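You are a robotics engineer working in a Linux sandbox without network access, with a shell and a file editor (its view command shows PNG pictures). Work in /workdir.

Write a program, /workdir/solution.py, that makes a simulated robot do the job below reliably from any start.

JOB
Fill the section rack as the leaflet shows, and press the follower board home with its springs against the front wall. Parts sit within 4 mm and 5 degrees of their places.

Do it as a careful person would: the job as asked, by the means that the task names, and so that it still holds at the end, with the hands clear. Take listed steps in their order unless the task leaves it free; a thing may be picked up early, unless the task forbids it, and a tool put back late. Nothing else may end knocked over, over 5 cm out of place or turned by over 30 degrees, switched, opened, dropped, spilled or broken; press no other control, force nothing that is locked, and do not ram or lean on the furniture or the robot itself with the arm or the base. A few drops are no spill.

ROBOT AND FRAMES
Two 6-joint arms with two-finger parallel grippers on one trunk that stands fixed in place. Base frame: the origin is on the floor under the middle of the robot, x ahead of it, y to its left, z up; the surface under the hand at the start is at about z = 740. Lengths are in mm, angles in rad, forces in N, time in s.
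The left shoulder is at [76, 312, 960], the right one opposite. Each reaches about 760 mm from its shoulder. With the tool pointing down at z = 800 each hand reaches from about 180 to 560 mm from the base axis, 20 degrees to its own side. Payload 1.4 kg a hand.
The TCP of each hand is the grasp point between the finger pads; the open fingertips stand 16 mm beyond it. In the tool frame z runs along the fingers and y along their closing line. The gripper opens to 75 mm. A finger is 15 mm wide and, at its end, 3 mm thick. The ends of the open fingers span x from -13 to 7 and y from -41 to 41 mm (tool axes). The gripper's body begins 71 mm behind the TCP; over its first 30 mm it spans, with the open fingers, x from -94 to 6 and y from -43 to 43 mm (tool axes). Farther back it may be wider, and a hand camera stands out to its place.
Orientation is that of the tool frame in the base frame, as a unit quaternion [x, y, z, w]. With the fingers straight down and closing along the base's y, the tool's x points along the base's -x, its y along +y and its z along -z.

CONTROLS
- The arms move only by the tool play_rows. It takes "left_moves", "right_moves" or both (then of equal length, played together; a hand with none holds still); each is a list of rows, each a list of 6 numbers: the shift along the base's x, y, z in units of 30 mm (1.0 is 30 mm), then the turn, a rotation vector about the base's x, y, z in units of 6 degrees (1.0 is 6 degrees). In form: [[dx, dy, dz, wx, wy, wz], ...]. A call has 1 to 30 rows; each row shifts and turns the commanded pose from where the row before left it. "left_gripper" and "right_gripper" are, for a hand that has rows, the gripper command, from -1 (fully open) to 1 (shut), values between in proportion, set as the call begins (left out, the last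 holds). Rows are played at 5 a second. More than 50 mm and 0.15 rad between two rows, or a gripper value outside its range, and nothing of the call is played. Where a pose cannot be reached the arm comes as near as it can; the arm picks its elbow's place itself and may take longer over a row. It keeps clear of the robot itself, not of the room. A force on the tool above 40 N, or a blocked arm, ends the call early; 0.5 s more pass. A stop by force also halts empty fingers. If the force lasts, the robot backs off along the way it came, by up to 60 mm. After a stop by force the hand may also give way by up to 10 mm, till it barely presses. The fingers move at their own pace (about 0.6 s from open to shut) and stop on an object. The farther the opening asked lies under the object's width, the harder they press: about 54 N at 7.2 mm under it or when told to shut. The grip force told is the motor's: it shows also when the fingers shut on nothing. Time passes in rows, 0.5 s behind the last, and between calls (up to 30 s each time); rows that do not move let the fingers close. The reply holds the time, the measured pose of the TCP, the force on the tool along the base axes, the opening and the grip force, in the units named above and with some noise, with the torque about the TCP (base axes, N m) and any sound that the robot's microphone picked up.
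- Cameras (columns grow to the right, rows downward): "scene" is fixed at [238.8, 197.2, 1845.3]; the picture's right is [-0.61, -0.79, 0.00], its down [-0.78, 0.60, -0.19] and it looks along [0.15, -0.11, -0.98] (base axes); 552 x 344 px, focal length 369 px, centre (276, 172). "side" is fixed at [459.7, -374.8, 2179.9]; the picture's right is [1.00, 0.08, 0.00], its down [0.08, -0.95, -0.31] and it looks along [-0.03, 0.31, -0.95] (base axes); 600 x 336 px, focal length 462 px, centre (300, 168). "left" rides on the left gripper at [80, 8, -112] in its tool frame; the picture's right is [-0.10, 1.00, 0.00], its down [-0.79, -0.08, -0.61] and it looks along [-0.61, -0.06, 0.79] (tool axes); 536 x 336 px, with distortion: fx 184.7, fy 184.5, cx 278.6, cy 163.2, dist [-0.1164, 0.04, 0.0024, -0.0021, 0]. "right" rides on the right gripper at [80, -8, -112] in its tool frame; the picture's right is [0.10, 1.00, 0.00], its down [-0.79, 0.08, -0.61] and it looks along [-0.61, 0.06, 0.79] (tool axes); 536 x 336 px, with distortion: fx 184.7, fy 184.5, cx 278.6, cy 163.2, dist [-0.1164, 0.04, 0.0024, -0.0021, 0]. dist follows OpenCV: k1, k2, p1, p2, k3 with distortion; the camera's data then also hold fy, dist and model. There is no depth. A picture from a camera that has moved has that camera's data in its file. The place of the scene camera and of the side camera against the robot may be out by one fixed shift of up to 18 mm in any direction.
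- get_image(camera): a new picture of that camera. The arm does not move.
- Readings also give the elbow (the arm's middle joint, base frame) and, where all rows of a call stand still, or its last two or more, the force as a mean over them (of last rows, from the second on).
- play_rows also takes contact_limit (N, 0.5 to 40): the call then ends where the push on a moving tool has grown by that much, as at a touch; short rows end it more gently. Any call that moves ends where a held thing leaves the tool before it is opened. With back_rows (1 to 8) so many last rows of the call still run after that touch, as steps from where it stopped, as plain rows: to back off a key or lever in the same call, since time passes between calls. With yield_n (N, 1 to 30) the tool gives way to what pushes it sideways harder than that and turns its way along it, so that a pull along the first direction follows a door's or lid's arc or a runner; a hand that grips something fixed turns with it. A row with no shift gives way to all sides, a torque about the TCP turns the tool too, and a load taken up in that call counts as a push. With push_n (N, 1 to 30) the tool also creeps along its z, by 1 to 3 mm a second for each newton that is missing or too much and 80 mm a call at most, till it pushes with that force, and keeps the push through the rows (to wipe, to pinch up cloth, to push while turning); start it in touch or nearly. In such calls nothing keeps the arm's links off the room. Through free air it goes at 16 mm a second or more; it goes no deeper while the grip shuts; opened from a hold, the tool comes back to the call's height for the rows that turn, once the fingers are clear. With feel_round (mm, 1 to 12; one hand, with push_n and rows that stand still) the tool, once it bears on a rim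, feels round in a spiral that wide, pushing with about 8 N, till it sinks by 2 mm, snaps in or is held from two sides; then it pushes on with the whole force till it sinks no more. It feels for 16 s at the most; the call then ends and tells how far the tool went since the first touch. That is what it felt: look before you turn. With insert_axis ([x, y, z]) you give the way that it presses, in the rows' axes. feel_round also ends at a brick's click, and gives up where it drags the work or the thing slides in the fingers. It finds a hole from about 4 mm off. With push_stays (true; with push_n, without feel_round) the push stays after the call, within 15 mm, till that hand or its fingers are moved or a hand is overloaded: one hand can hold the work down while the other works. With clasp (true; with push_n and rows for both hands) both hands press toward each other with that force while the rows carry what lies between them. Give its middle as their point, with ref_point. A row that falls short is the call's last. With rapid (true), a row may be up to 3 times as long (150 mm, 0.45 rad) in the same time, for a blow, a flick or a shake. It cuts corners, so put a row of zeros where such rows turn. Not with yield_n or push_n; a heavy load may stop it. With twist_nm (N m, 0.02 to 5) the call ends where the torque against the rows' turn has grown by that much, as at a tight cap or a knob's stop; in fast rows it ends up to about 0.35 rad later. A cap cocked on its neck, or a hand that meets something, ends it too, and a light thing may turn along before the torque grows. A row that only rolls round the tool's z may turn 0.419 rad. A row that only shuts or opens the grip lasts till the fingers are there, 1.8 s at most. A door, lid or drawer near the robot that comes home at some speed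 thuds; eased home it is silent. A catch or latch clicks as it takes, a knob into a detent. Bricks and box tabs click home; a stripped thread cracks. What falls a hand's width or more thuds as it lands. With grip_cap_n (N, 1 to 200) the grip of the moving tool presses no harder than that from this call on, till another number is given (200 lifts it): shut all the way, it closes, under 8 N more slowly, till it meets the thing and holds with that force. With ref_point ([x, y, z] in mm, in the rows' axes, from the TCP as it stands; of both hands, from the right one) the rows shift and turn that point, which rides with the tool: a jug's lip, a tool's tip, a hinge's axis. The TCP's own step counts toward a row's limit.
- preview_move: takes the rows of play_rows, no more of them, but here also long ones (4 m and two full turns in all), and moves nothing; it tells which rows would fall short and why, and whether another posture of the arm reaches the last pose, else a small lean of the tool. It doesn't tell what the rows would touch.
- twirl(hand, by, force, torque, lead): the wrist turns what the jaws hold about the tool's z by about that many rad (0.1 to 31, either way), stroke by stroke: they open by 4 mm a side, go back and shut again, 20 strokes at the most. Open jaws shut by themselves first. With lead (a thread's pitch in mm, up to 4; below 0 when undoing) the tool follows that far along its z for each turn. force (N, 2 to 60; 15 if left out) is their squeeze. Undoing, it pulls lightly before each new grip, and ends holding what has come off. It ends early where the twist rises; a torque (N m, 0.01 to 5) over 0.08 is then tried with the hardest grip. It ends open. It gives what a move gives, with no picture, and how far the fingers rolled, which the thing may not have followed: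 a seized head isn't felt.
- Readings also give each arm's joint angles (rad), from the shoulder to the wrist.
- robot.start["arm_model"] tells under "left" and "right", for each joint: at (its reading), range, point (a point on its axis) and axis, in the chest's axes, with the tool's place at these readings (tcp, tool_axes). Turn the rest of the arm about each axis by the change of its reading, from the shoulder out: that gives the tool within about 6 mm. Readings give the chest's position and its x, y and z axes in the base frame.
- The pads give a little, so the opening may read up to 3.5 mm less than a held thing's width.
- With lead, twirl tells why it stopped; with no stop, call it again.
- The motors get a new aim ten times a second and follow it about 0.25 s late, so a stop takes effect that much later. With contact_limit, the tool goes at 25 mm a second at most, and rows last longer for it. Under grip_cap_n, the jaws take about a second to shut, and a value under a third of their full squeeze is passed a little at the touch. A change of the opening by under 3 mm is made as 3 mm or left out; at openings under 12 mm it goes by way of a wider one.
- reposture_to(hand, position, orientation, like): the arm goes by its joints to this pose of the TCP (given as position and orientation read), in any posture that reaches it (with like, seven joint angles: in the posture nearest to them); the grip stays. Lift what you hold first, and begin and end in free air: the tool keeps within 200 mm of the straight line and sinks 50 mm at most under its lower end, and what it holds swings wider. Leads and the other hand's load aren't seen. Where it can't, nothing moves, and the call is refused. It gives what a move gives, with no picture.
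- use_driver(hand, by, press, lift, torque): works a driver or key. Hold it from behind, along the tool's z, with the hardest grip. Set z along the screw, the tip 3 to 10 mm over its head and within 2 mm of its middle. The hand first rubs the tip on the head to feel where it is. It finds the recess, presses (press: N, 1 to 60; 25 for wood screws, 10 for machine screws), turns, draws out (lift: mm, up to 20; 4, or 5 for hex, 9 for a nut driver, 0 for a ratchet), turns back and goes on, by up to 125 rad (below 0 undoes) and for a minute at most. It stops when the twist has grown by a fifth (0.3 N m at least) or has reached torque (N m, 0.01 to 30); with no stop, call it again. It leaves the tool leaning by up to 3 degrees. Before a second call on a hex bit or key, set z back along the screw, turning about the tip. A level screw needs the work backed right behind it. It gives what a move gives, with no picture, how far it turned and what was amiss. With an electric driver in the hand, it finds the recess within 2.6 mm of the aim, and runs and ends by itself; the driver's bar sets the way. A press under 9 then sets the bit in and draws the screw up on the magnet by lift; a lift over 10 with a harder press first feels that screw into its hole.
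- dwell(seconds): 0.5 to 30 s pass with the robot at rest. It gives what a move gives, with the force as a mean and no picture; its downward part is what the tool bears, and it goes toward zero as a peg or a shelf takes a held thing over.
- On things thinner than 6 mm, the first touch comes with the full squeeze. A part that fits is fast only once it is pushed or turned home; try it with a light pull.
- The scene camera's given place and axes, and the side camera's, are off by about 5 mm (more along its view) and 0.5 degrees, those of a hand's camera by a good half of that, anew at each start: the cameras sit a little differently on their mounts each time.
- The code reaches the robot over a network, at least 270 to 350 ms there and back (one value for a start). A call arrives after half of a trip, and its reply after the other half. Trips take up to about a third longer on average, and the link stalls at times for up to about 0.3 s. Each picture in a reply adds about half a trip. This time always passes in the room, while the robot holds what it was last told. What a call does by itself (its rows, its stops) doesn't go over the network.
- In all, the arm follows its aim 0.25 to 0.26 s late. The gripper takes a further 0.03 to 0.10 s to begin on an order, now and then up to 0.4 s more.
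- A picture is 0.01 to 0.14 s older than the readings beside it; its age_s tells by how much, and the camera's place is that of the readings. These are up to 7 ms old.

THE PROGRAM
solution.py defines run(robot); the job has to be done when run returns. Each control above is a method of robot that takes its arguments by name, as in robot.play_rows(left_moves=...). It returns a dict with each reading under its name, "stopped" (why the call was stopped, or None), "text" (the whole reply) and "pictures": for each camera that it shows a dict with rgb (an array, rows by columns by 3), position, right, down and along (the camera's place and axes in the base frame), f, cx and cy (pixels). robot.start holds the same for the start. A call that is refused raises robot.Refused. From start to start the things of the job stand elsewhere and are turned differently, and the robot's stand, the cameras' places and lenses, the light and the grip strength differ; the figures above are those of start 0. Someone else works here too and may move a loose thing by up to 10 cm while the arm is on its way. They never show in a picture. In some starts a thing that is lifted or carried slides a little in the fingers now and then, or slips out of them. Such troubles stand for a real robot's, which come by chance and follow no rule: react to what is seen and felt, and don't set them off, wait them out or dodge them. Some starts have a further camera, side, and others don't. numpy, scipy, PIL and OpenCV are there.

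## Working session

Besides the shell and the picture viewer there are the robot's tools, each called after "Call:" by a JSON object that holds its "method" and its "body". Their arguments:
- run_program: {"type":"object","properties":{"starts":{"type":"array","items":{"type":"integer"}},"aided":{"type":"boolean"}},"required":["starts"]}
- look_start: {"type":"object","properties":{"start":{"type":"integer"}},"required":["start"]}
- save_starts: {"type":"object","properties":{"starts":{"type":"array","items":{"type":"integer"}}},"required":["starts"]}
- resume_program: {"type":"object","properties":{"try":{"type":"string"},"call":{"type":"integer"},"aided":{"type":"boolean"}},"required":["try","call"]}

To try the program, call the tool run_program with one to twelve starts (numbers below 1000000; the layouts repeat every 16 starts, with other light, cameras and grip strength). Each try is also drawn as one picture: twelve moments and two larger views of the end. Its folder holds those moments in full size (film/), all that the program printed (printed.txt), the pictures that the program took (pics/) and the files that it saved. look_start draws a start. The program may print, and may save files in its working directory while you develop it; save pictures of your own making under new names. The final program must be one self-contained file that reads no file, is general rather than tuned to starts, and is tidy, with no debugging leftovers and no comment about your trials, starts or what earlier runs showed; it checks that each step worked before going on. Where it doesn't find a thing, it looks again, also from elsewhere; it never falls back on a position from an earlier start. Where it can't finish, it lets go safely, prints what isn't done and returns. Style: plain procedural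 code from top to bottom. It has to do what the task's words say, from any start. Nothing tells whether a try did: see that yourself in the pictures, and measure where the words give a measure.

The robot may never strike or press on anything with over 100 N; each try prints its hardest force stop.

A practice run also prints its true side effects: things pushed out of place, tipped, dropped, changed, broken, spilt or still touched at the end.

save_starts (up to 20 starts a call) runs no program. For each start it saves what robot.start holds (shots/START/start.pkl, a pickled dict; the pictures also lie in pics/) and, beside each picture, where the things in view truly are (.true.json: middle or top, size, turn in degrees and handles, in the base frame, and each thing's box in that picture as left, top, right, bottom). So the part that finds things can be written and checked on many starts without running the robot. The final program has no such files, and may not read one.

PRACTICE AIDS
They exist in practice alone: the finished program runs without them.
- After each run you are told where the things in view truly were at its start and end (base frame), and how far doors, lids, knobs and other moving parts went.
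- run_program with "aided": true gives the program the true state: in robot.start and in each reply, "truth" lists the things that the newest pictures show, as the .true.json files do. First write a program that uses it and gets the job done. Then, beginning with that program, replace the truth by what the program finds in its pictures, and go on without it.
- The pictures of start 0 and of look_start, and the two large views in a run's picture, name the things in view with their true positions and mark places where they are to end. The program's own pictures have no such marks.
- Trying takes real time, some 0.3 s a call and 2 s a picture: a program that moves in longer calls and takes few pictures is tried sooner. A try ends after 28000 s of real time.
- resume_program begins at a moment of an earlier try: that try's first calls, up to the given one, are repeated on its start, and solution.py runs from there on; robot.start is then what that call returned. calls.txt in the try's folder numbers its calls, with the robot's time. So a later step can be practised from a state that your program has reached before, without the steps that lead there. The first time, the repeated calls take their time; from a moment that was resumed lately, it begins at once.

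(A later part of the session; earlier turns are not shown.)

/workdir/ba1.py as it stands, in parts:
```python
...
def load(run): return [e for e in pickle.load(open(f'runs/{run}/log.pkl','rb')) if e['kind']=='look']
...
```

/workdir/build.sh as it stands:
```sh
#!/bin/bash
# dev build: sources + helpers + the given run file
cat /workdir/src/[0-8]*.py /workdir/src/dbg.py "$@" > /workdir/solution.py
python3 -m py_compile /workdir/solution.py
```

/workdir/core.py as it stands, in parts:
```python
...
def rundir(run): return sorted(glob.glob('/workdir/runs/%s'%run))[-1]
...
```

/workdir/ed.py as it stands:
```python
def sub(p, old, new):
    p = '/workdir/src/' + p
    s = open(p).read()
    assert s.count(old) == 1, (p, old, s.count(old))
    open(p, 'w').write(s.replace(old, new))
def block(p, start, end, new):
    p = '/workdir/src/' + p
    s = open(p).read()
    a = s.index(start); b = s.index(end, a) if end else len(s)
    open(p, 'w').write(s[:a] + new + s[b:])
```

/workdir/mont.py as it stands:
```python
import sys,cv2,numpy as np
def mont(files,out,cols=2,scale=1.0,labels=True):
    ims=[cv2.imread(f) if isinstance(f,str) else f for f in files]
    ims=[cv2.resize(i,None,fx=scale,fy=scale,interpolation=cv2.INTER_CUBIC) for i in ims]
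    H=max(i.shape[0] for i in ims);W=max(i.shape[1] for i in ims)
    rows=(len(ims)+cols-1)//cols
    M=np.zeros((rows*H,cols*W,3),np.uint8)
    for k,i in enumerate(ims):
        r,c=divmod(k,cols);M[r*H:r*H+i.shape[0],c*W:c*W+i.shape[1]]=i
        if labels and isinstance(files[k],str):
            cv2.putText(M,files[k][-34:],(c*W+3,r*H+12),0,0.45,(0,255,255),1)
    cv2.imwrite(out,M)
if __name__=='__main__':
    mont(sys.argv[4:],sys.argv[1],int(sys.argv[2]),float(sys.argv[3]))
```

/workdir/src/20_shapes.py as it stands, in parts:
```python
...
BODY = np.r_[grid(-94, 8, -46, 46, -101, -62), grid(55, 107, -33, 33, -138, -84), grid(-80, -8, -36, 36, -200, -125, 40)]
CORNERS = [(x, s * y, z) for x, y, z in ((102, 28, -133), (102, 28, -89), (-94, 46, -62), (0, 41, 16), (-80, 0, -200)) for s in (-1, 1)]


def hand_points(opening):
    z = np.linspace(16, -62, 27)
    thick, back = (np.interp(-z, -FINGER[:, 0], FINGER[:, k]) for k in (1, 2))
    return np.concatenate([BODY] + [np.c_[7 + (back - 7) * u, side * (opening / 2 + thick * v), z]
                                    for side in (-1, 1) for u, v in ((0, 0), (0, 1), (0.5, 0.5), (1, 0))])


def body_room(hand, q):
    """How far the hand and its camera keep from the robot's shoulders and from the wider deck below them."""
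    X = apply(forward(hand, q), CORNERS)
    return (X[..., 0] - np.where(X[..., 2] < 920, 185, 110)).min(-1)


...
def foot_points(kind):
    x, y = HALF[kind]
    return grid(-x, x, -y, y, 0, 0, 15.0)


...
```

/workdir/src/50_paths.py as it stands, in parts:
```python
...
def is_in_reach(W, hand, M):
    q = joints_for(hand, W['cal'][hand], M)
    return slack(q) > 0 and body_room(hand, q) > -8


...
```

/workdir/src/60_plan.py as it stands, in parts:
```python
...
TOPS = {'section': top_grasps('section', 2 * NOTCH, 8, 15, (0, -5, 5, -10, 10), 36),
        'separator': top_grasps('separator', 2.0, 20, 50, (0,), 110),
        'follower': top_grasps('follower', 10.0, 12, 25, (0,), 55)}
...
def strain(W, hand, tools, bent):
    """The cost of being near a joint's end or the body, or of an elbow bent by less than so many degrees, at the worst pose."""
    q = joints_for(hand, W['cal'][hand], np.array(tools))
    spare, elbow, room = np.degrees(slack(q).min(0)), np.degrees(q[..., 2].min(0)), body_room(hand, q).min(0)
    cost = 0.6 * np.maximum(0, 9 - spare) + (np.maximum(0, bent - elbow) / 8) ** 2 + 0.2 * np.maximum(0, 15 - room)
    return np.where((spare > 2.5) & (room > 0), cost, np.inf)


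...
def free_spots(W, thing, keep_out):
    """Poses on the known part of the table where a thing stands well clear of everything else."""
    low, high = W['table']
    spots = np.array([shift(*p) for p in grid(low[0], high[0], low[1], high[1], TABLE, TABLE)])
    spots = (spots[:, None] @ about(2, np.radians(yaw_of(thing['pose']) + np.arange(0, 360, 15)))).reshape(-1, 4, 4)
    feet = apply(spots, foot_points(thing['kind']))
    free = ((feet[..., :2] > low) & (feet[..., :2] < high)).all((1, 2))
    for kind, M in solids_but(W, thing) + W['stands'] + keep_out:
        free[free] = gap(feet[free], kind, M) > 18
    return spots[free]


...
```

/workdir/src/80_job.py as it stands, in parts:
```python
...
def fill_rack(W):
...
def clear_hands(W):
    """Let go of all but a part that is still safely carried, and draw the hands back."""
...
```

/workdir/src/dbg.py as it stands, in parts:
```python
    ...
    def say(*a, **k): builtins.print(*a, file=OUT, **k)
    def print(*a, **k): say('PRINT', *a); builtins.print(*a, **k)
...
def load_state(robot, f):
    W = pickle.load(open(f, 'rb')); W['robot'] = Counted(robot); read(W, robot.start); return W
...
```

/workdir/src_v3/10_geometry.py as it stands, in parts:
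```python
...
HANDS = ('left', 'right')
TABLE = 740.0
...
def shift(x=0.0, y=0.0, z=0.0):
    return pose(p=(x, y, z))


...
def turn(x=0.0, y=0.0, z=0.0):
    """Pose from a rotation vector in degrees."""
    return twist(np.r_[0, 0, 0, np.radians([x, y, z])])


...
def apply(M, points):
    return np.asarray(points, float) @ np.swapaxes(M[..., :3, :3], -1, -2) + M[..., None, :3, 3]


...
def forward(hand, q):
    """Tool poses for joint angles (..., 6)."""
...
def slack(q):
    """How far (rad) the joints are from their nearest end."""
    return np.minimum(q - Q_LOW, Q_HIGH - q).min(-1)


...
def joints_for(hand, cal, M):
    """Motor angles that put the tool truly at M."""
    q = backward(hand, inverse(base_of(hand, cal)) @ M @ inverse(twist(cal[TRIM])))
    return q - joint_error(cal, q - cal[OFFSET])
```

View /workdir/v/m.png

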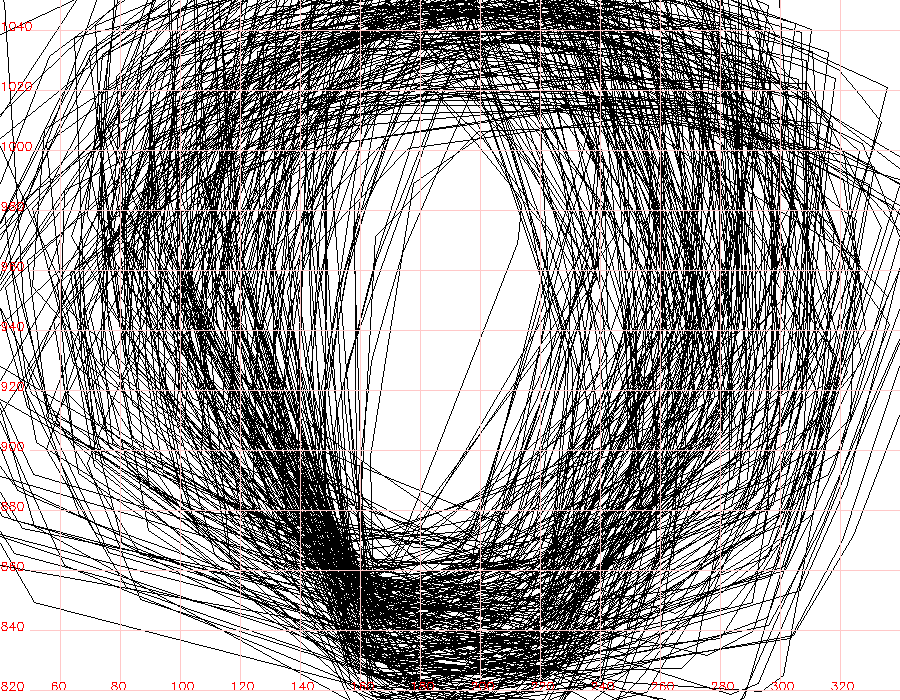

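```bash
cd /workdir && cat > t45.py <<'EOF'
from core import *
bad=[];good=[];src=[]
for run,op in (('034*',75),('037*',57)):
    out=pickle.load(open(rundir(run)+'/probe.pkl','rb'))
    H=hand_points(op)
    for P,k,w in out:
        if 'body' in w: bad.append(apply(P[k-1],H)); src.append(op)
        if 'body' in w and k>1: good.append(apply(P[k-2],H))
bad=np.array(bad);good=np.array(good);src=np.array(src)
def deck(X,X0,Z0): 
    o=np.stack([X[...,0]-X0,X[...,2]-Z0],-1); return (np.linalg.norm(np.maximum(o,0),axis=-1)+np.minimum(o.max(-1),0)).min(-1)
def sh(X,X1): return np.hypot(X[...,0]-X1,X[...,1]+300).min(-1)
for X0 in (130,140,150,160):
  for Z0 in (820,840,850,860,880):
    d=deck(bad,X0,Z0); m=bad[...,0].min(-1)>110
    print(X0,Z0,np.percentile(d[m],[0,10,50,90,98,100]).round())
d=deck(bad,150,850); far=d>25
for X,dd,s in zip(bad[far],d[far],src[far]): print(round(dd),X[X[:,0].argmin()].round(),s,end=' | ')
EOF
python3 t45.py
```

```text
130 820 [14. 30. 41. 55. 76. 85.]
130 840 [ 5. 26. 32. 46. 57. 65.]
130 850 [ 3. 24. 30. 42. 48. 55.]
130 860 [-2. 19. 27. 37. 42. 48.]
130 880 [-6. 10. 25. 32. 36. 39.]
140 820 [ 5. 22. 34. 46. 74. 80.]
140 840 [-3. 16. 23. 37. 55. 65.]
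140 850 [-5. 15. 20. 33. 45. 55.]
140 860 [-7. 11. 18. 28. 36. 45.]
140 880 [-13.   2.  15.  23.  26.  29.]
150 820 [ 1. 13. 27. 41. 70. 74.]
150 840 [-7.  7. 14. 28. 53. 65.]
150 850 [-13.   6.  12.  24.  43.  55.]
150 860 [-15.   4.   8.  20.  34.  45.]
150 880 [-22.  -5.   6.  14.  19.  25.]
160 820 [-7.  7. 21. 38. 62. 74.]
160 840 [-16.  -3.   7.  20.  51.  58.]
160 850 [-17.  -4.   2.  15.  41.  55.]
160 860 [-23.  -5.  -0.  11.  31.  45.]
160 880 [-27. -10.  -3.   4.  13.  25.]
71 [  79. -295. 1092.] 75 | 118 [  62. -247. 1018.] 75 | 53 [  90. -346.  973.] 75 | 36 [  84. -366. 1001.] 75 | 92 [  71. -227.  996.] 75 | 52 [  72. -232. 1040.] 75 | 41 [  65. -376.  993.] 75 | 43 [ 122. -253. 1098.] 75 | 80 [  94. -360. 1010.] 75 | 103 [  74. -309. 1007.] 75 | 113 [  35. -298. 1037.] 75 | 45 [  68. -255.  987.] 75 | 91 [  50. -277. 1026.] 75 | 35 [  85. -232.  985.] 75 | 99 [  91. -302. 1025.] 75 | 52 [  61. -329. 1034.] 75 | 54 [  42. -372. 1023.] 75 | 44 [ 114. -265.  971.] 75 | 60 [  97. -326.  967.] 75 | 90 [  41. -239.  996.] 75 | 88 [  80. -314. 1046.] 75 | 28 [  37. -197. 1048.] 75 | 80 [  83. -215. 1088.] 75 | 44 [  86. -263.  939.] 75 | 55 [ 112. -260.  962.] 75 | 25 [ 122. -306. 1090.] 75 | 29 [ 112. -250.  954.] 57 | 28 [  80. -267.  981.] 57 | 25 [  69. -243.  978.] 57 | 29 [  72. -309.  979.] 57 | 47 [  91. -239.  991.] 57 | 67 [  83. -200.  967.] 57 | 61 [ 102. -246.  964.] 57 | 28 [ 117. -382.  911.] 57 | 53 [  98. -290.  953.] 57 | 74 [  99. -281.  985.] 57 | 32 [  93. -232.  959.] 57 | 30 [  39. -230. 1003.] 57 | 35 [ 100. -285.  937.] 57 | 39 [  97. -269.  943.] 57 | 28 [  74. -181.  935.] 57 | 25 [124.  18. 921.] 57 | 31 [ 100. -297.  947.] 57 | 25 [  76. -254.  968.] 57 | 25 [  88. -382.  928.] 57 | 57 [  95. -215.  974.] 57 | 40 [  97. -265.  969.]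 57 | 27 [  93. -304.  925.] 57 | 39 [  96. -353. 1060.] 57 | 34 [  88. -243.  967.] 57 | 
```

```bash
cd /workdir && cat > t45.py <<'EOF'
from core import *
bad=[];src=[]
for run,op in (('034*',75),('037*',57)):
    out=pickle.load(open(rundir(run)+'/probe.pkl','rb'))
    for P,k,w in out:
        if 'body' in w: bad.append(P[k-1]); src.append(op)
bad=np.array(bad);src=np.array(src)
C=[(x, s * y, z) for x, y, z in ((102, 28, -133), (102, 28, -89), (-94, 46, -62), (-25,45,-20),(0, 35, 16), (-80, 0, -200)) for s in (-1, 1)]
X=apply(bad,C)
for a in (160,170,180):
  for Z in (880,890,900,910,920):
    r=np.minimum(np.maximum(X[...,0]-a,X[...,2]-Z),X[...,0]-110).min(-1)
    print(a,Z,np.percentile(r[src==57],[10,50,90]).round(),np.sort(r)[::-1][:12].round())
W=pickle.load(open('v/W59.pkl','rb'))
G=TOPS['section']; T=shift(215,-8,TABLE)@turn(z=-90)@G['poses']
for h in HANDS:
    q=joints_for(h,W['cal'][h],np.array([T,T@shift(z=-40)])); X=apply(forward(h,q),C)
    r=np.minimum(np.maximum(X[...,0]-170,X[...,2]-900),X[...,0]-110).min(-1).min(0); s=np.degrees(slack(q).min(0))
    ok=s>2.5; print(h,ok.sum(),[(r[k].round(),s[k].round(),G['costs'][k].round(1)) for k in np.argsort(-r*ok)[:8]])
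EOF
python3 t45.py
```

```text
160 880 [-54.  -9.   1.] [15. 15. 12. 12. 11. 11.  9.  9.  8.  6.  5.  5.]
160 890 [-54. -10.   1.] [15. 14. 12. 11. 11.  9.  9.  8.  6.  5.  5.  5.]
160 900 [-54. -14.   1.] [12. 11. 11.  9.  9.  8.  6.  5.  5.  5.  5.  4.]
160 910 [-54. -17.   1.] [11. 11.  9.  9.  6.  5.  5.  5.  5.  4.  4.  4.]
160 920 [-58. -21.   0.] [11.  9.  6.  5.  5.  5.  4.  4.  4.  4.  4.  4.]
170 880 [-54. -14.  -6.] [15. 12. 10. 10.  8.  5.  5.  3.  1. -1. -1. -1.]
170 890 [-54. -16.  -7.] [14. 10.  8.  5.  5.  4.  1.  1. -1. -1. -1. -1.]
170 900 [-54. -18.  -8.] [10.  8.  5.  5.  4.  1.  1. -1. -1. -1. -2. -3.]
170 910 [-54. -21.  -8.] [ 5.  5.  1.  1.  1. -1. -1. -1. -2. -3. -3. -4.]
170 920 [-58. -23.  -8.] [ 5.  1.  1. -1. -1. -2. -3. -3. -4. -5. -5. -5.]
180 880 [-54. -21. -12.] [12. 11. 10.  8.  3. -0. -1. -1. -2. -3. -3. -3.]
180 890 [-54. -22. -14.] [11.  8.  4.  0. -0. -1. -1. -2. -3. -3. -3. -5.]
180 900 [-54. -24. -15.] [ 8.  4. -0. -1. -2. -3. -3. -5. -5. -5. -5. -5.]
180 910 [-54. -27. -16.] [ 1. -0. -1. -2. -3. -3. -5. -5. -5. -5. -6. -6.]
180 920 [-58. -29. -16.] [-2. -3. -3. -3. -5. -5. -5. -8. -9. -9. -9. -9.]
left 275 [(np.float64(9.0), np.float64(50.0), np.float64(3.9)), (np.float64(9.0), np.float64(49.0), np.float64(3.4)), (np.float64(9.0), np.float64(48.0), np.float64(3.2)), (np.float64(9.0), np.float64(46.0), np.float64(3.4)), (np.float64(9.0), np.float64(45.0), np.float64(3.9)), (np.float64(9.0), np.float64(55.0), np.float64(3.4)), (np.float64(9.0), np.float64(54.0), np.float64(2.8)), (np.float64(9.0), np.float64(53.0), np.float64(2.7))]
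right 304 [(np.float64(7.0), np.float64(41.0), np.float64(3.9)), (np.float64(7.0), np.float64(42.0), np.float64(3.4)), (np.float64(7.0), np.float64(45.0), np.float64(3.4)), (np.float64(7.0), np.float64(43.0), np.float64(3.2)), (np.float64(7.0), np.float64(47.0), np.float64(2.8)), (np.float64(6.0), np.float64(50.0), np.float64(2.9)), (np.float64(6.0), np.float64(44.0), np.float64(3.4)), (np.float64(6.0), np.float64(48.0), np.float64(2.7))]
```

```bash
cd /workdir && python3 - <<'EOF'
from ed import *
block('20_shapes.py','CORNERS =','def hand_points','''CORNERS = [(x, s * y, z) for s in (-1, 1)
           for x, y, z in ((102, 28, -133), (102, 28, -89), (-94, 46, -62), (-25, 45, -20), (0, 35, 16), (-80, 0, -200))]


''')
sub('20_shapes.py',"return (X[..., 0] - np.where(X[..., 2] < 920, 185, 110)).min(-1)","return np.minimum(np.maximum(X[..., 0] - 170, X[..., 2] - 910), X[..., 0] - 110).min(-1)")
sub('50_paths.py','body_room(hand, q) > -8','body_room(hand, q) > -5')
sub('60_plan.py',"0.2 * np.maximum(0, 15 - room)","0.2 * np.maximum(0, 20 - room)")
sub('60_plan.py',"(room > 0)","(room > 2)")
sub('60_plan.py','''    feet = apply(spots, foot_points(thing['kind']))
    free = ((feet[..., :2] > low) & (feet[..., :2] < high)).all((1, 2))
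''','''    feet = apply(spots, foot_points(thing['kind']))
    borne = apply(spots, foot_points(thing['kind']) * [0.6, 1, 1])[..., :2]
    free = ((borne > low) & (borne < high)).all((1, 2))
''')
EOF
(python3 t31.py 0 1 2 3 4 5 6 7 > v/p1.txt & python3 t31.py 8 9 10 11 12 13 14 15 > v/p2.txt; wait); cat v/p1.txt v/p2.txt | sed -E 's/([lr][0-9]+:[0-9.]+)\/[0-9]+\/h[0-9]+/\1/g'
cat > ex/r2.py <<'EOF'

def run(robot):
    W = load_state(robot, '/workdir/runs/036_start13/s1.pkl')
    try:
        fill_rack(W); clear_hands(W)
    except Exception: say(traceback.format_exc()[-900:])
EOF
./build.sh ex/r2.py; sed -n 533,537p runs/036_start13/calls.txt
```

```text
0 14s+2s [move sec11 r 0.8 (306,-75)>(316,-192,15)] [drag rac0 l 7.7 (501,31)>(401,11,0)] l1:0.0 l2:0.1 l3:0.5 l6:0.0 l8:0.7 l10:0.2 l11:1.3 r7:0.2 l9:2.2 l4:3.5 [wall sec5 r 4.7 (648,-176)>(512,-192,75)] r5:1.9 [move fol12 r 2.0 (475,-310)>(296,-271,-75)] r12:0.2
1 10s+1s [move sec11 r 0.9 (298,-12)>(300,-142,-0)] [drag rac0 l 7.3 (486,77)>(366,57,0)] l1:0.3 l2:0.0 l3:0.0 l6:0.2 r7:1.8 l8:0.2 r9:0.8 l10:0.0 r11:0.4 l4:0.3 r5:2.3 r12:0.2
2 5s+1s [drag rac0 l 7.3 (481,37)>(381,17,-0)] l1:1.7 l2:0.3 l3:0.0 r7:0.9 l6:1.0 r9:0.3 l8:0.4 r11:0.0 l10:0.3 l4:1.0 r5:2.2 r12:0.0
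3 3s+1s [drag rac0 l 6.9 (448,-11)>(368,9,0)] l1:0.6 l2:0.2 l3:0.0 r5:0.5 l6:0.7 r7:0.3 l8:0.3 r9:0.0 l10:0.5 r11:0.0 l4:0.9 r12:0.0
4 3s+2s [drag rac0 l 6.4 (440,129)>(400,129,0)] l3:0.2 l1:0.0 l2:0.0 l6:0.5 l8:1.3 l10:0.3 l11:1.3 l4:0.3 l9:0.6 r7:0.6 [move sec5 r 1.9 (539,-92)>(351,-72,-15)] l5:0.0 r12:1.2
5 1s+1s l1:0.2 l2:0.0 l3:0.0 l4:0.4 r5:1.6 l6:0.0 r7:0.6 l8:0.0 r11:0.2 r9:0.0 [wall sec10 l 3.2 (195,262)>(220,262,15)] l10:0.0 r12:0.2
6 1s+1s l3:0.0 l1:0.0 l2:0.0 l6:0.5 l8:1.0 l10:0.3 l9:1.0 l11:0.2 l4:0.6 r7:1.0 l5:2.6 r12:1.6
7 4s+1s [drag rac0 l 6.6 (451,54)>(411,34,0)] l1:2.1 l2:0.4 l3:0.0 l4:1.0 r7:2.6 l6:0.4 r9:1.1 l8:0.3 r5:1.4 l10:0.0 l11:1.3 r12:0.3
8 3s+2s [drag rac0 l 5.9 (406,-10)>(366,-50,-0)] l1:1.6 l2:0.5 l3:0.2 r7:0.0 r9:0.2 r5:0.1 r11:2.0 l4:0.2 l6:2.5 l8:0.0 [move sec10 l 0.5 (249,242)>(247,212,45)] l10:1.8 r12:1.8
9 6s+1s [drag rac0 l 7.7 (506,78)>(366,118,0)] l1:0.4 l3:0.0 l2:0.0 l6:0.5 l8:0.8 l4:0.3 l10:0.6 l11:0.2 r7:0.6 r9:0.4 r5:4.5 r12:0.8
10 3s+1s [drag rac0 l 6.4 (441,-26)>(401,-46,-0)] l1:2.1 l2:0.8 l3:0.3 r5:0.8 l4:2.2 r7:0.2 l6:0.9 r9:0.2 l8:0.4 r11:0.0 l10:0.0 r12:0.0
11 9s+2s [move sec10 l 0.5 (245,196)>(230,273,-0)] [drag rac0 l 6.7 (453,83)>(373,83,0)] l1:0.2 l2:0.0 l3:0.0 l6:0.4 r5:2.3 l8:0.2 r9:1.0 l10:0.0 r7:0.4 l4:0.3 [move sec11 l 5.1 (215,-8)>(308,-102,-75)] r11:0.0 r12:0.3
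12 9s+2s [move sec11 r 0.2 (313,-241)>(325,-272,-0)] [drag rac0 r 7.5 (495,-64)>(395,-64,-0)] l1:1.9 l2:0.8 l3:0.4 r7:1.0 l6:1.9 r9:0.3 l8:0.9 r11:0.3 l10:0.4 [wall sec4 l 3.9 (624,190)>(505,142,-0)] l4:0.1 [wall sec5 r 4.2 (639,-283)>(465,-292,0)] r5:0.2 r12:0.3
13 3s+1s [drag rac0 r 6.6 (431,11)>(351,11,0)] l1:0.3 l2:0.0 l3:0.0 l4:0.4 r5:0.8 l6:0.0 r7:0.4 l8:0.0 r9:0.2 l10:0.0 r11:0.0 r12:0.0
14 2s+1s [drag rac0 r 5.6 (400,-49)>(360,-29,-0)] l1:0.9 l2:0.3 l3:0.0 r5:0.7 l4:1.1 r7:0.2 l6:0.4 l8:0.0 r9:0.0 l10:0.0 r11:0.0 r12:0.0
15 4s+3s [drag rac0 l 7.3 (485,102)>(425,102,0)] l1:2.5 l3:0.2 l2:0.2 l6:1.5 l8:2.9 l10:0.3 l11:0.9 r9:1.3 [move sec7 r 4.1 (584,-130)>(368,-83,105)] l7:0.0 [wall sec4 l 4.1 (685,230)>(537,292,-15)] l4:0.0 [wall sec5 r 5.3 (675,-135)>(368,-102,30)] l5:0.4 r12:1.2
533 1219.9 s play_rows
534 1222.1 s play_rows
535 1222.5 s get_image
536 1225.7 s play_rows
537 1227.7 s play_rows
```

Call:
{"method": "resume_program", "body": {"try": "runs/036_start13", "call": 534, "aided": true}}

```text
start 13: the program ran to its end; ended at 1641 s after 174 calls; force stops 0; side effects: none; picture: runs/038_start13/film.png
truly, at the start (base frame, mm): section rack middle [431.0, 11.0, 798.0], turned -87.0 degrees; separator middle [425.0, 389.0, 792.0], turned 0.0 degrees; separator middle [425.0, 356.0, 792.0], turned 0.0 degrees; separator middle [425.0, 321.0, 792.0], turned 0.0 degrees; comb section middle [521.0, 237.0, 794.0], turned -88.0 degrees; comb section middle [506.0, -247.0, 794.0], turned -99.0 degrees; comb section middle [436.0, 223.0, 794.0], turned -97.0 degrees; comb section middle [420.0, -251.0, 794.0], turned -93.0 degrees; comb section middle [346.0, 226.0, 794.0], turned -88.0 degrees; comb section middle [334.0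, -218.0, 794.0], turned -90.0 degrees; comb section middle [268.0, 237.0, 794.0], turned -89.0 degrees; comb section middle [245.0, -208.0, 794.0], turned -82.0 degrees; sprung follower board middle [425.0, -354.0, 802.0], turned -180.0 degrees
truly, at the end (base frame, mm): section rack middle [361.0, -6.0, 798.0], turned -87.0 degrees; separator middle [320.0, -8.0, 800.0], turned -87.0 degrees; separator middle [372.0, -6.0, 800.0], turned -87.0 degrees; separator middle [424.0, -3.0, 800.0], turned -87.0 degrees; comb section middle [292.0, 44.0, 800.0], turned 93.0 degrees; comb section middle [298.0, -64.0, 800.0], turned 93.0 degrees; comb section middle [447.0, 52.0, 800.0], turned 93.0 degrees; comb section middle [452.0, -56.0, 800.0], turned 93.0 degrees; comb section middle [396.0, 51.0, 800.0], turned 93.0 degrees; comb section middle [401.0, -57.0, 800.0], turned 93.0 degrees; comb section middle [344.0, 48.0, 800.0], turned 93.0 degrees; comb section middle [350.0, -60.0, 800.0], turned -87.0 degrees; sprung follower board middle [260.0, -12.0, 801.0], turned -87.0 degrees
```

```bash
cd /workdir && cat runs/038_start13/out.txt | cut -c1-200
```

```text
    1 seat_part 82/78 c [-49.1 -15.5  59.8] z 5.6..6.0 rot [ 0.5  0.  -0.5] T [-48.9 -15.5  60. ] tilt 0 foot 6 R 360 -6 -87
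-- section 5 at [342.  46.] left cost 0.0 G [  0.    0.  114.5] [180.   0. 180.] -> [0. 0.] 0 t 1238.7
    2 grab      79 c [-48.9 -15.5  59.8] z 5.5..6.0 rot [ 0.5  0.  -0.4] T [-48.9 -15.5  60. ] tilt 0 foot 6 R 360 -6 -87
      grip 36.9
    3 lift      79 c [-48.2 -15.   87.1] z 32.5..33.8 rot [-0.8 -0.4  0.1] T [-47.8 -13.5  88. ] tilt 1 foot 34 R 360 -6 -87
      let go c [-54.  -14.8  61.2] z 7.2..7.3 rot [-0.  -0.1 -0. ] open 49
    4 seat_part 80/74 c [-52.5 -14.3  59.5] z 5.4..5.6 rot [ 0.   0.1 -0.3] T [-52.8 -13.3  60. ] tilt 0 foot 6 R 360 -6 -87
STATE s1 t 1269.4 calls 21
-- section 12 at [ 377. -200.] right cost 0.2 G [  1.4  -0.  114.4] [ -0.  10. 180.] -> [ 54. -15.] 0 t 1278.7
    5 grab      83 c [201.1   5.2  53.9] z -0.2..0.0 rot [ 0.1 -0.1 23.5] T [201.6   6.5  54. ] tilt 180 foot 0 R 360 -6 -87
      grip 36.9
    6 lift      90 c [200.6   3.1  77.9] z 23.4..24.5 rot [-0.3  0.4 23.7] T [201.5   4.5  79. ] tilt 180 foot 24 R 360 -6 -87
    7 insert    84/73 c [ 55.7 -17.1 185.8] z 128.0..135.9 rot [-0.1  4.2  0.7] T [ 57.2 -16.  187. ] tilt 176 foot 129 R 360 -6 -87
      lined     c [ 54.3 -15.6 178.2] z 120.4..128.3 rot [-0.5  3.9  0.1] q3 76
    8 enter_rim 83/70 c [ 53.9 -18.8 157.5] z 103.0..103.9 rot [-0.2  0.4  0. ] T [ 55.1 -17.9 158. ] tilt 179 foot 104 R 360 -6 -87
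    9 enter_sec 84/70 c [ 54.2 -16.5 141.6] z 86.4..88.7 rot [ 0.3 -1.1  0.1] T [ 55.2 -15.9 142. ] tilt 180 foot 88 R 360 -6 -87
      let go c [ 52.9 -14.4  64.9] z 10.7..11.2 rot [0.2 0.1 0.2] open 49
   10 seat_part 83/84/82 c [ 52.3 -14.3  58.3] z 3.9..4.7 rot [-0.2 -0.4  0.1] T [ 53.4 -13.8  60. ] tilt 180 foot 6 R 360 -6 -87
STATE s2 t 1346.8 calls 53
-- section 10 at [518. 243.] left cost 0.0 G [  0.    0.  114.5] [180.   0. 180.] -> [-54. -66.] 0 t 1356.0
   11 grab      86 c [-231.7  174.1   53.6] z -0.5..-0.3 rot [ 0.2 -0.1 -1.5] T [-234.2  173.5   54. ] tilt 0 foot 0 R 360 -6 -87
      grip 36.9
   12 lift      85 c [-233.9  175.4   79.7] z 25.3..26.2 rot [ 0.7  0.2 -1.5] T [-234.2  173.5   80. ] tilt 0 foot 26 R 360 -6 -87
   13 insert    80/77 c [-58.3 -67.6 184.4] z 126.5..134.6 rot [-0.7 -4.  -0.5] T [-57.5 -66.1 185. ] tilt 4 foot 127 R 360 -6 -87
   14 line_up   80/83 c [-54.  -69.  179.8] z 121.7..130.2 rot [-0.4 -4.3 -0.3] T [-53.6 -68.3 180. ] tilt 4 foot 122 R 360 -6 -87
      lined     c [-54.  -69.4 178.6] z 120.6..128.9 rot [-0.6 -4.1  0.2] q3 83
   15 enter_rim 79/69 c [-55.1 -70.3 161.3] z 106.7..108.0 rot [ 0.1 -0.7  0.1] T [-54.7 -69.2 162. ] tilt 0 foot 107 R 360 -6 -87
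   16 enter_sec 81/75 c [-55.7 -64.8 143.2] z 88.7..89.7 rot [-0.1  0.5 -0.1] T [-54.4 -64.2 144. ] tilt 0 foot 89 R 360 -6 -87
      let go c [-53.3 -65.9  63.3] z 9.2..9.4 rot [-0.2  0.  -0.2] open 49
   17 seat_part 79/67 c [-52.2 -66.4  59. ] z 4.8..5.3 rot [-0.3  0.1 -0.2] T [-52.5 -65.3  60. ] tilt 0 foot 6 R 360 -6 -87
STATE s3 t 1434.1 calls 88
-- section 9 at [ 508. -242.] right cost 0.0 G [  0.7  -0.  114.5] [ -0.   5. 180.] -> [ 54. -66.] 0 t 1443.4
   18 grab      86 c [247.8 132.8  54.1] z -0.1..0.2 rot [  0.2  -0.1 -12.4] T [248.4 134.2  54. ] tilt 0 foot 0 R 360 -6 -87
      grip 37.0
   19 lift      89 c [248.2 130.   81.4] z 27.1..27.7 rot [ -0.3  -0.1 -12.1] T [248.3 132.2  82. ] tilt 0 foot 28 R 360 -6 -87
   20 insert    81/71 c [ 57.9 -66.7 187.5] z 129.4..138.0 rot [0.2 4.5 0.1] T [ 59.6 -66.2 189. ] tilt 4 foot 131 R 360 -6 -87
   21 line_up   82/76 c [ 54.6 -70.1 181.1] z 122.2..132.4 rot [ 1.1  4.9 -0.1] T [ 56.5 -69.  182. ] tilt 5 foot 123 R 360 -6 -87
      lined     c [ 54.  -70.7 180.3] z 121.5..131.5 rot [1.  4.8 0.1] q3 88
   22 enter_rim 84/74 c [ 54.5 -73.4 155.9] z 101.4..102.5 rot [-0.3  0.4  0.1] T [ 55.3 -72.  157. ] tilt 0 foot 102 R 360 -6 -87
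   23 enter_sec 85/75 c [ 54.1 -65.1 141.4] z 86.9..87.9 rot [0.1 0.5 0.4] T [ 54.7 -64.  142. ] tilt 0 foot 88 R 360 -6 -87
      let go c [ 53.  -66.   63.3] z 9.0..9.7 rot [0.  0.4 0. ] open 49
   24 seat_part 81/67/81 c [-56.6 -66.7  59.3] z 4.7..5.8 rot [-0.3  0.5 -0.3] T [-53.5 -66.3  60. ] tilt 0 foot 6 R 360 -6 -87
STATE s4 t 1537.6 calls 131
-- follower 11 at [ 428. -356.] right cost 0.0 G [  0.3  -0.  110.5] [ -0.   5. 180.] -> [  0. -98.] 0 t 1545.7
   25 grab      72 c [356.7  45.9  62.3] z 8.2..8.5 rot [-0.1 -0.2 86.9] T [350.9  46.7  62. ] tilt 0 foot 8 R 360 -6 -87
      grip 9.3
   26 lift      77 c [355.8  42.8  87.4] z 31.0..35.9 rot [-1.1  0.9 86.9] T [350.8  44.7  86. ] tilt 0 foot 32 R 360 -6 -87
   27 insert    73/78 c [   3.8 -100.8  184.3] z 128.2..132.4 rot [-0.5  1.1  0.7] T [   2.4 -106.3  180. ] tilt 4 foot 119 R 360 -6 -87
   28 line_up   75/77 c [ -0.5 -99.7 179.6] z 118.9..132.5 rot [ 0.4  3.6 -0.2] T [  -1.5 -105.1  176. ] tilt 6 foot 111 R 360 -6 -87
      lined     c [ -0.5 -99.7 179.6] z 118.9..132.5 rot [ 0.4  3.6 -0.2] q3 82
   29 enter_rim 71/72 c [   2.5 -102.6  155.3] z 99.3..103.2 rot [-0.5  1.  -0.1] T [   2.4 -107.3  151. ] tilt 2 foot 93 R 360 -6 -87
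      let go c [  0.2 -97.   69.6] z 15.4..15.7 rot [ 0.2  0.1 -0.1] open 20
   30 seat_part 76/73/83/85 c [  0.3 -96.4  61.2] z 7.0..7.3 rot [-0.3  0.1 -0. ] T [  -0.3 -101.1   61. ] tilt 0 foot 7 R 361 -6 -87
   31 press     76/84 c [  0.4 -96.1  61.2] z 7.2..7.2 rot [0.  0.  0.1] T [  -0.3 -101.1   61. ] tilt 0 foot 7 R 361 -6 -87
   32 seat_part 76/67/80/85 c [  1.2 -95.8  60.5] z 6.2..6.7 rot [0.2 0.1 0.1] T [   0.7 -101.2   61. ] tilt 0 foot 7 R 361 -6 -87
STATE s5 t 1624.5 calls 171
```

View /workdir/runs/038_start13/film.png

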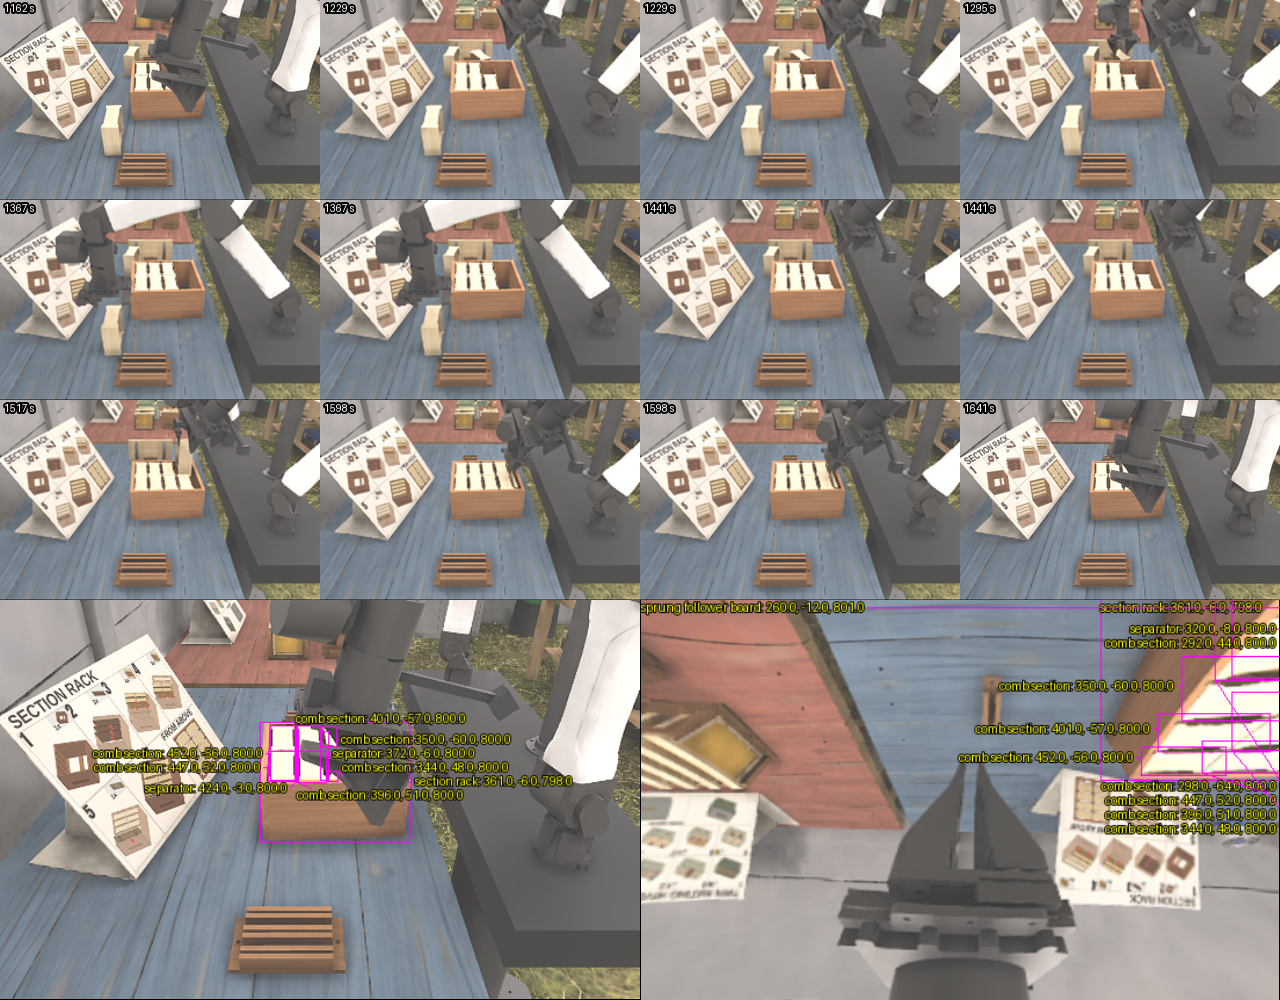

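```bash
cd /workdir && cp -r src src_v4 && ./build.sh && echo built
```

```text
built
```

Call:
{"method": "run_program", "body": {"starts": [96,101,107,111], "aided": true}}

```text
start 96: the program ran to its end; ended at 4198 s after 1489 calls; force stops 0; side effects: none; picture: runs/039_start96/film.png
truly, at the start (base frame, mm): section rack middle [501.0, 31.0, 798.0], turned 3.0 degrees; separator middle [475.0, 439.0, 792.0], turned 0.0 degrees; separator middle [475.0, 406.0, 792.0], turned 0.0 degrees; separator middle [475.0, 371.0, 792.0], turned 0.0 degrees; comb section middle [625.0, 242.0, 794.0], turned -67.0 degrees; comb section middle [648.0, -176.0, 794.0], turned -82.0 degrees; comb section middle [508.0, 280.0, 794.0], turned -81.0 degrees; comb section middle [498.0, -173.0, 794.0], turned -80.0 degrees; comb section middle [396.0, 282.0, 794.0], turned -97.0 degrees; comb section middle [403.0, -178.0, 794.0], turned -89.0 degrees; comb section middle [299.0, 291.0, 794.0], turned -68.0 degrees; comb section middle [306.0, -75.0, 794.0], turned -100.0 degrees; sprung follower board middle [475.0, -304.0, 802.0], turned -180.0 degrees
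truly, at the end (base frame, mm): section rack middle [407.0, 62.0, 798.0], turned 3.0 degrees; separator middle [407.0, 73.0, 800.0], turned 3.0 degrees; separator middle [404.0, 124.0, 800.0], turned 3.0 degrees; separator middle [423.0, 24.0, 800.0], turned 6.0 degrees; comb section middle [625.0, 242.0, 794.0], turned -67.0 degrees; comb section middle [648.0, -176.0, 794.0], turned -82.0 degrees; comb section middle [508.0, 280.0, 794.0], turned -81.0 degrees; comb section middle [498.0, -173.0, 794.0], turned -80.0 degrees; comb section middle [396.0, 282.0, 794.0], turned -97.0 degrees; comb section middle [403.0, -178.0, 794.0], turned -89.0 degrees; comb section middle [299.0, 291.0, 794.0], turned -68.0 degrees; comb section middle [295.0, -194.0, 794.0], turned -100.0 degrees; sprung follower board middle [475.0, -304.0, 802.0], turned -180.0 degrees
Taking a fresh look, since the rack is not where it should be.
Taking a fresh look, since the left arm stopped short: stopped in row 5 (left hand): the held thing left the tool; the commanded pose is now the measured one.
Taking a fresh look, since a separator is missing.
Taking a fresh look, since a separator is missing.
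Taking a fresh look, since a separator is missing.
Taking a fresh look, since a separator is missing.
Taking a fresh look, since a separator is missing.
Taking a fresh look, since a separator is missing.
Taking a fresh look, since a separator is missing.
Taking a fresh look, since a separator is missing.
Taking a fresh look, since a separator is missing.
Taking a fresh look, since a separator is missing.
Not done: still to go in: separator, section, section, section, section, section, section, section, section, follower.

start 101: the program ran to its end; ended at 2252 s after 900 calls; force stops 0; side effects: none; picture: runs/039_start101/film.png
truly, at the start (base frame, mm): section rack middle [360.0, 40.0, 798.0], turned -90.0 degrees; separator middle [375.0, 439.0, 792.0], turned 0.0 degrees; separator middle [375.0, 406.0, 792.0], turned 0.0 degrees; separator middle [375.0, 371.0, 792.0], turned 0.0 degrees; comb section middle [463.0, 286.0, 794.0], turned -93.0 degrees; comb section middle [491.0, -180.0, 794.0], turned 84.0 degrees; comb section middle [379.0, 270.0, 794.0], turned -76.0 degrees; comb section middle [394.0, -193.0, 794.0], turned -81.0 degrees; comb section middle [292.0, 239.0, 794.0], turned -96.0 degrees; comb section middle [305.0, -166.0, 794.0], turned -90.0 degrees; comb section middle [195.0, 262.0, 794.0], turned -81.0 degrees; comb section middle [231.0, -137.0, 796.0], turned -39.0 degrees; sprung follower board middle [375.0, -304.0, 802.0], turned 180.0 degrees; leaflet middle [641.0, 161.0, 873.0], turned -98.0 degrees
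truly, at the end (base frame, mm): section rack middle [360.0, 44.0, 798.0], turned -91.0 degrees; separator middle [320.0, 45.0, 800.0], turned -91.0 degrees; separator middle [371.0, 43.0, 800.0], turned -91.0 degrees; separator middle [423.0, 45.0, 800.0], turned -91.0 degrees; comb section middle [346.0, 99.0, 800.0], turned 89.0 degrees; comb section middle [397.0, -10.0, 800.0], turned 89.0 degrees; comb section middle [397.0, 99.0, 800.0], turned 89.0 degrees; comb section middle [448.0, -10.0, 800.0], turned -91.0 degrees; comb section middle [449.0, 98.0, 800.0], turned 89.0 degrees; comb section middle [292.0, -10.0, 800.0], turned -91.0 degrees; comb section middle [295.0, 99.0, 800.0], turned 90.0 degrees; comb section middle [345.0, -9.0, 800.0], turned -91.0 degrees; sprung follower board middle [258.0, 46.0, 801.0], turned -90.0 degrees; leaflet middle [641.0, 161.0, 873.0], turned -98.0 degrees
Taking a fresh look, since the separator is not where it should be.
Taking a fresh look, since the separator is not where it should be.
Taking a fresh look, since the separator is not where it should be.
Taking a fresh look, since the separator is not where it should be.
Taking a fresh look, since the separator is not where it should be.

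start 107: the program ran to its end; ended at 2584 s after 1003 calls; force stops 0; side effects: none; picture: runs/039_start107/film.png
truly, at the start (base frame, mm): section rack middle [453.0, 82.0, 798.0], turned -88.0 degrees; separator middle [425.0, 489.0, 792.0], turned 0.0 degrees; separator middle [425.0, 456.0, 792.0], turned 0.0 degrees; separator middle [425.0, 421.0, 792.0], turned 0.0 degrees; comb section middle [541.0, 314.0, 794.0], turned -123.0 degrees; comb section middle [595.0, -128.0, 794.0], turned -175.0 degrees; comb section middle [442.0, 322.0, 794.0], turned -86.0 degrees; comb section middle [444.0, -163.0, 794.0], turned -58.0 degrees; comb section middle [346.0, 289.0, 794.0], turned -86.0 degrees; comb section middle [348.0, -118.0, 794.0], turned -82.0 degrees; comb section middle [245.0, 196.0, 794.0], turned -74.0 degrees; comb section middle [215.0, -8.0, 794.0], turned -90.0 degrees; sprung follower board middle [425.0, -254.0, 802.0], turned -180.0 degrees
truly, at the end (base frame, mm): section rack middle [381.0, 82.0, 798.0], turned -89.0 degrees; separator middle [444.0, 84.0, 800.0], turned -89.0 degrees; separator middle [341.0, 80.0, 800.0], turned -89.0 degrees; separator middle [392.0, 82.0, 800.0], turned -89.0 degrees; comb section middle [314.0, 133.0, 800.0], turned 91.0 degrees; comb section middle [470.0, 29.0, 800.0], turned -89.0 degrees; comb section middle [417.0, 138.0, 800.0], turned 91.0 degrees; comb section middle [419.0, 30.0, 800.0], turned 91.0 degrees; comb section middle [468.0, 138.0, 800.0], turned 91.0 degrees; comb section middle [368.0, 28.0, 800.0], turned -89.0 degrees; comb section middle [366.0, 136.0, 800.0], turned 91.0 degrees; comb section middle [215.0, -8.0, 794.0], turned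 -90.0 degrees; sprung follower board middle [425.0, -254.0, 802.0], turned -180.0 degrees
Taking a fresh look, since no section can be brought to its place.
Taking a fresh look, since no section can be brought to its place.
Taking a fresh look, since no section can be brought to its place.
Taking a fresh look, since no section can be brought to its place.
Taking a fresh look, since no section can be brought to its place.
Taking a fresh look, since no section can be brought to its place.
Taking a fresh look, since no section can be brought to its place.
Taking a fresh look, since no section can be brought to its place.
Taking a fresh look, since no section can be brought to its place.
Taking a fresh look, since no section can be brought to its place.
Taking a fresh look, since no section can be brought to its place.
Taking a fresh look, since no section can be brought to its place.
Not done: still to go in: section, follower.

start 111: the program ran to its end; ended at 1921 s after 830 calls; force stops 0; side effects: none; picture: runs/039_start111/film.png
truly, at the start (base frame, mm): section rack middle [485.0, 102.0, 798.0], turned -94.0 degrees; separator middle [525.0, 489.0, 792.0], turned 0.0 degrees; separator middle [525.0, 456.0, 792.0], turned 0.0 degrees; separator middle [525.0, 421.0, 792.0], turned 0.0 degrees; comb section middle [685.0, 230.0, 794.0], turned -89.0 degrees; comb section middle [676.0, -135.0, 794.0], turned -89.0 degrees; comb section middle [539.0, 304.0, 794.0], turned -94.0 degrees; comb section middle [584.0, -130.0, 794.0], turned -87.0 degrees; comb section middle [463.0, 326.0, 794.0], turned -86.0 degrees; comb section middle [456.0, -106.0, 794.0], turned -90.0 degrees; comb section middle [351.0, 328.0, 794.0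], turned -90.0 degrees; comb section middle [360.0, -145.0, 794.0], turned -121.0 degrees; sprung follower board middle [525.0, -254.0, 802.0], turned -180.0 degrees; divider middle [405.0, -798.0, 800.0], turned 0.0 degrees
truly, at the end (base frame, mm): section rack middle [432.0, 96.0, 798.0], turned -94.0 degrees; separator middle [392.0, 98.0, 800.0], turned -94.0 degrees; separator middle [443.0, 96.0, 800.0], turned -94.0 degrees; separator middle [494.0, 91.0, 800.0], turned -94.0 degrees; comb section middle [421.0, 150.0, 800.0], turned 86.0 degrees; comb section middle [370.0, 155.0, 800.0], turned 87.0 degrees; comb section middle [472.0, 148.0, 800.0], turned -94.0 degrees; comb section middle [364.0, 45.0, 800.0], turned -94.0 degrees; comb section middle [516.0, 36.0, 800.0], turned -93.0 degrees; comb section middle [414.0, 42.0, 800.0], turned -93.0 degrees; comb section middle [524.0, 145.0, 800.0], turned 86.0 degrees; comb section middle [465.0, 40.0, 800.0], turned -94.0 degrees; sprung follower board middle [330.0, 103.0, 801.0], turned -93.0 degrees
Taking a fresh look, since the section does not go in.
```

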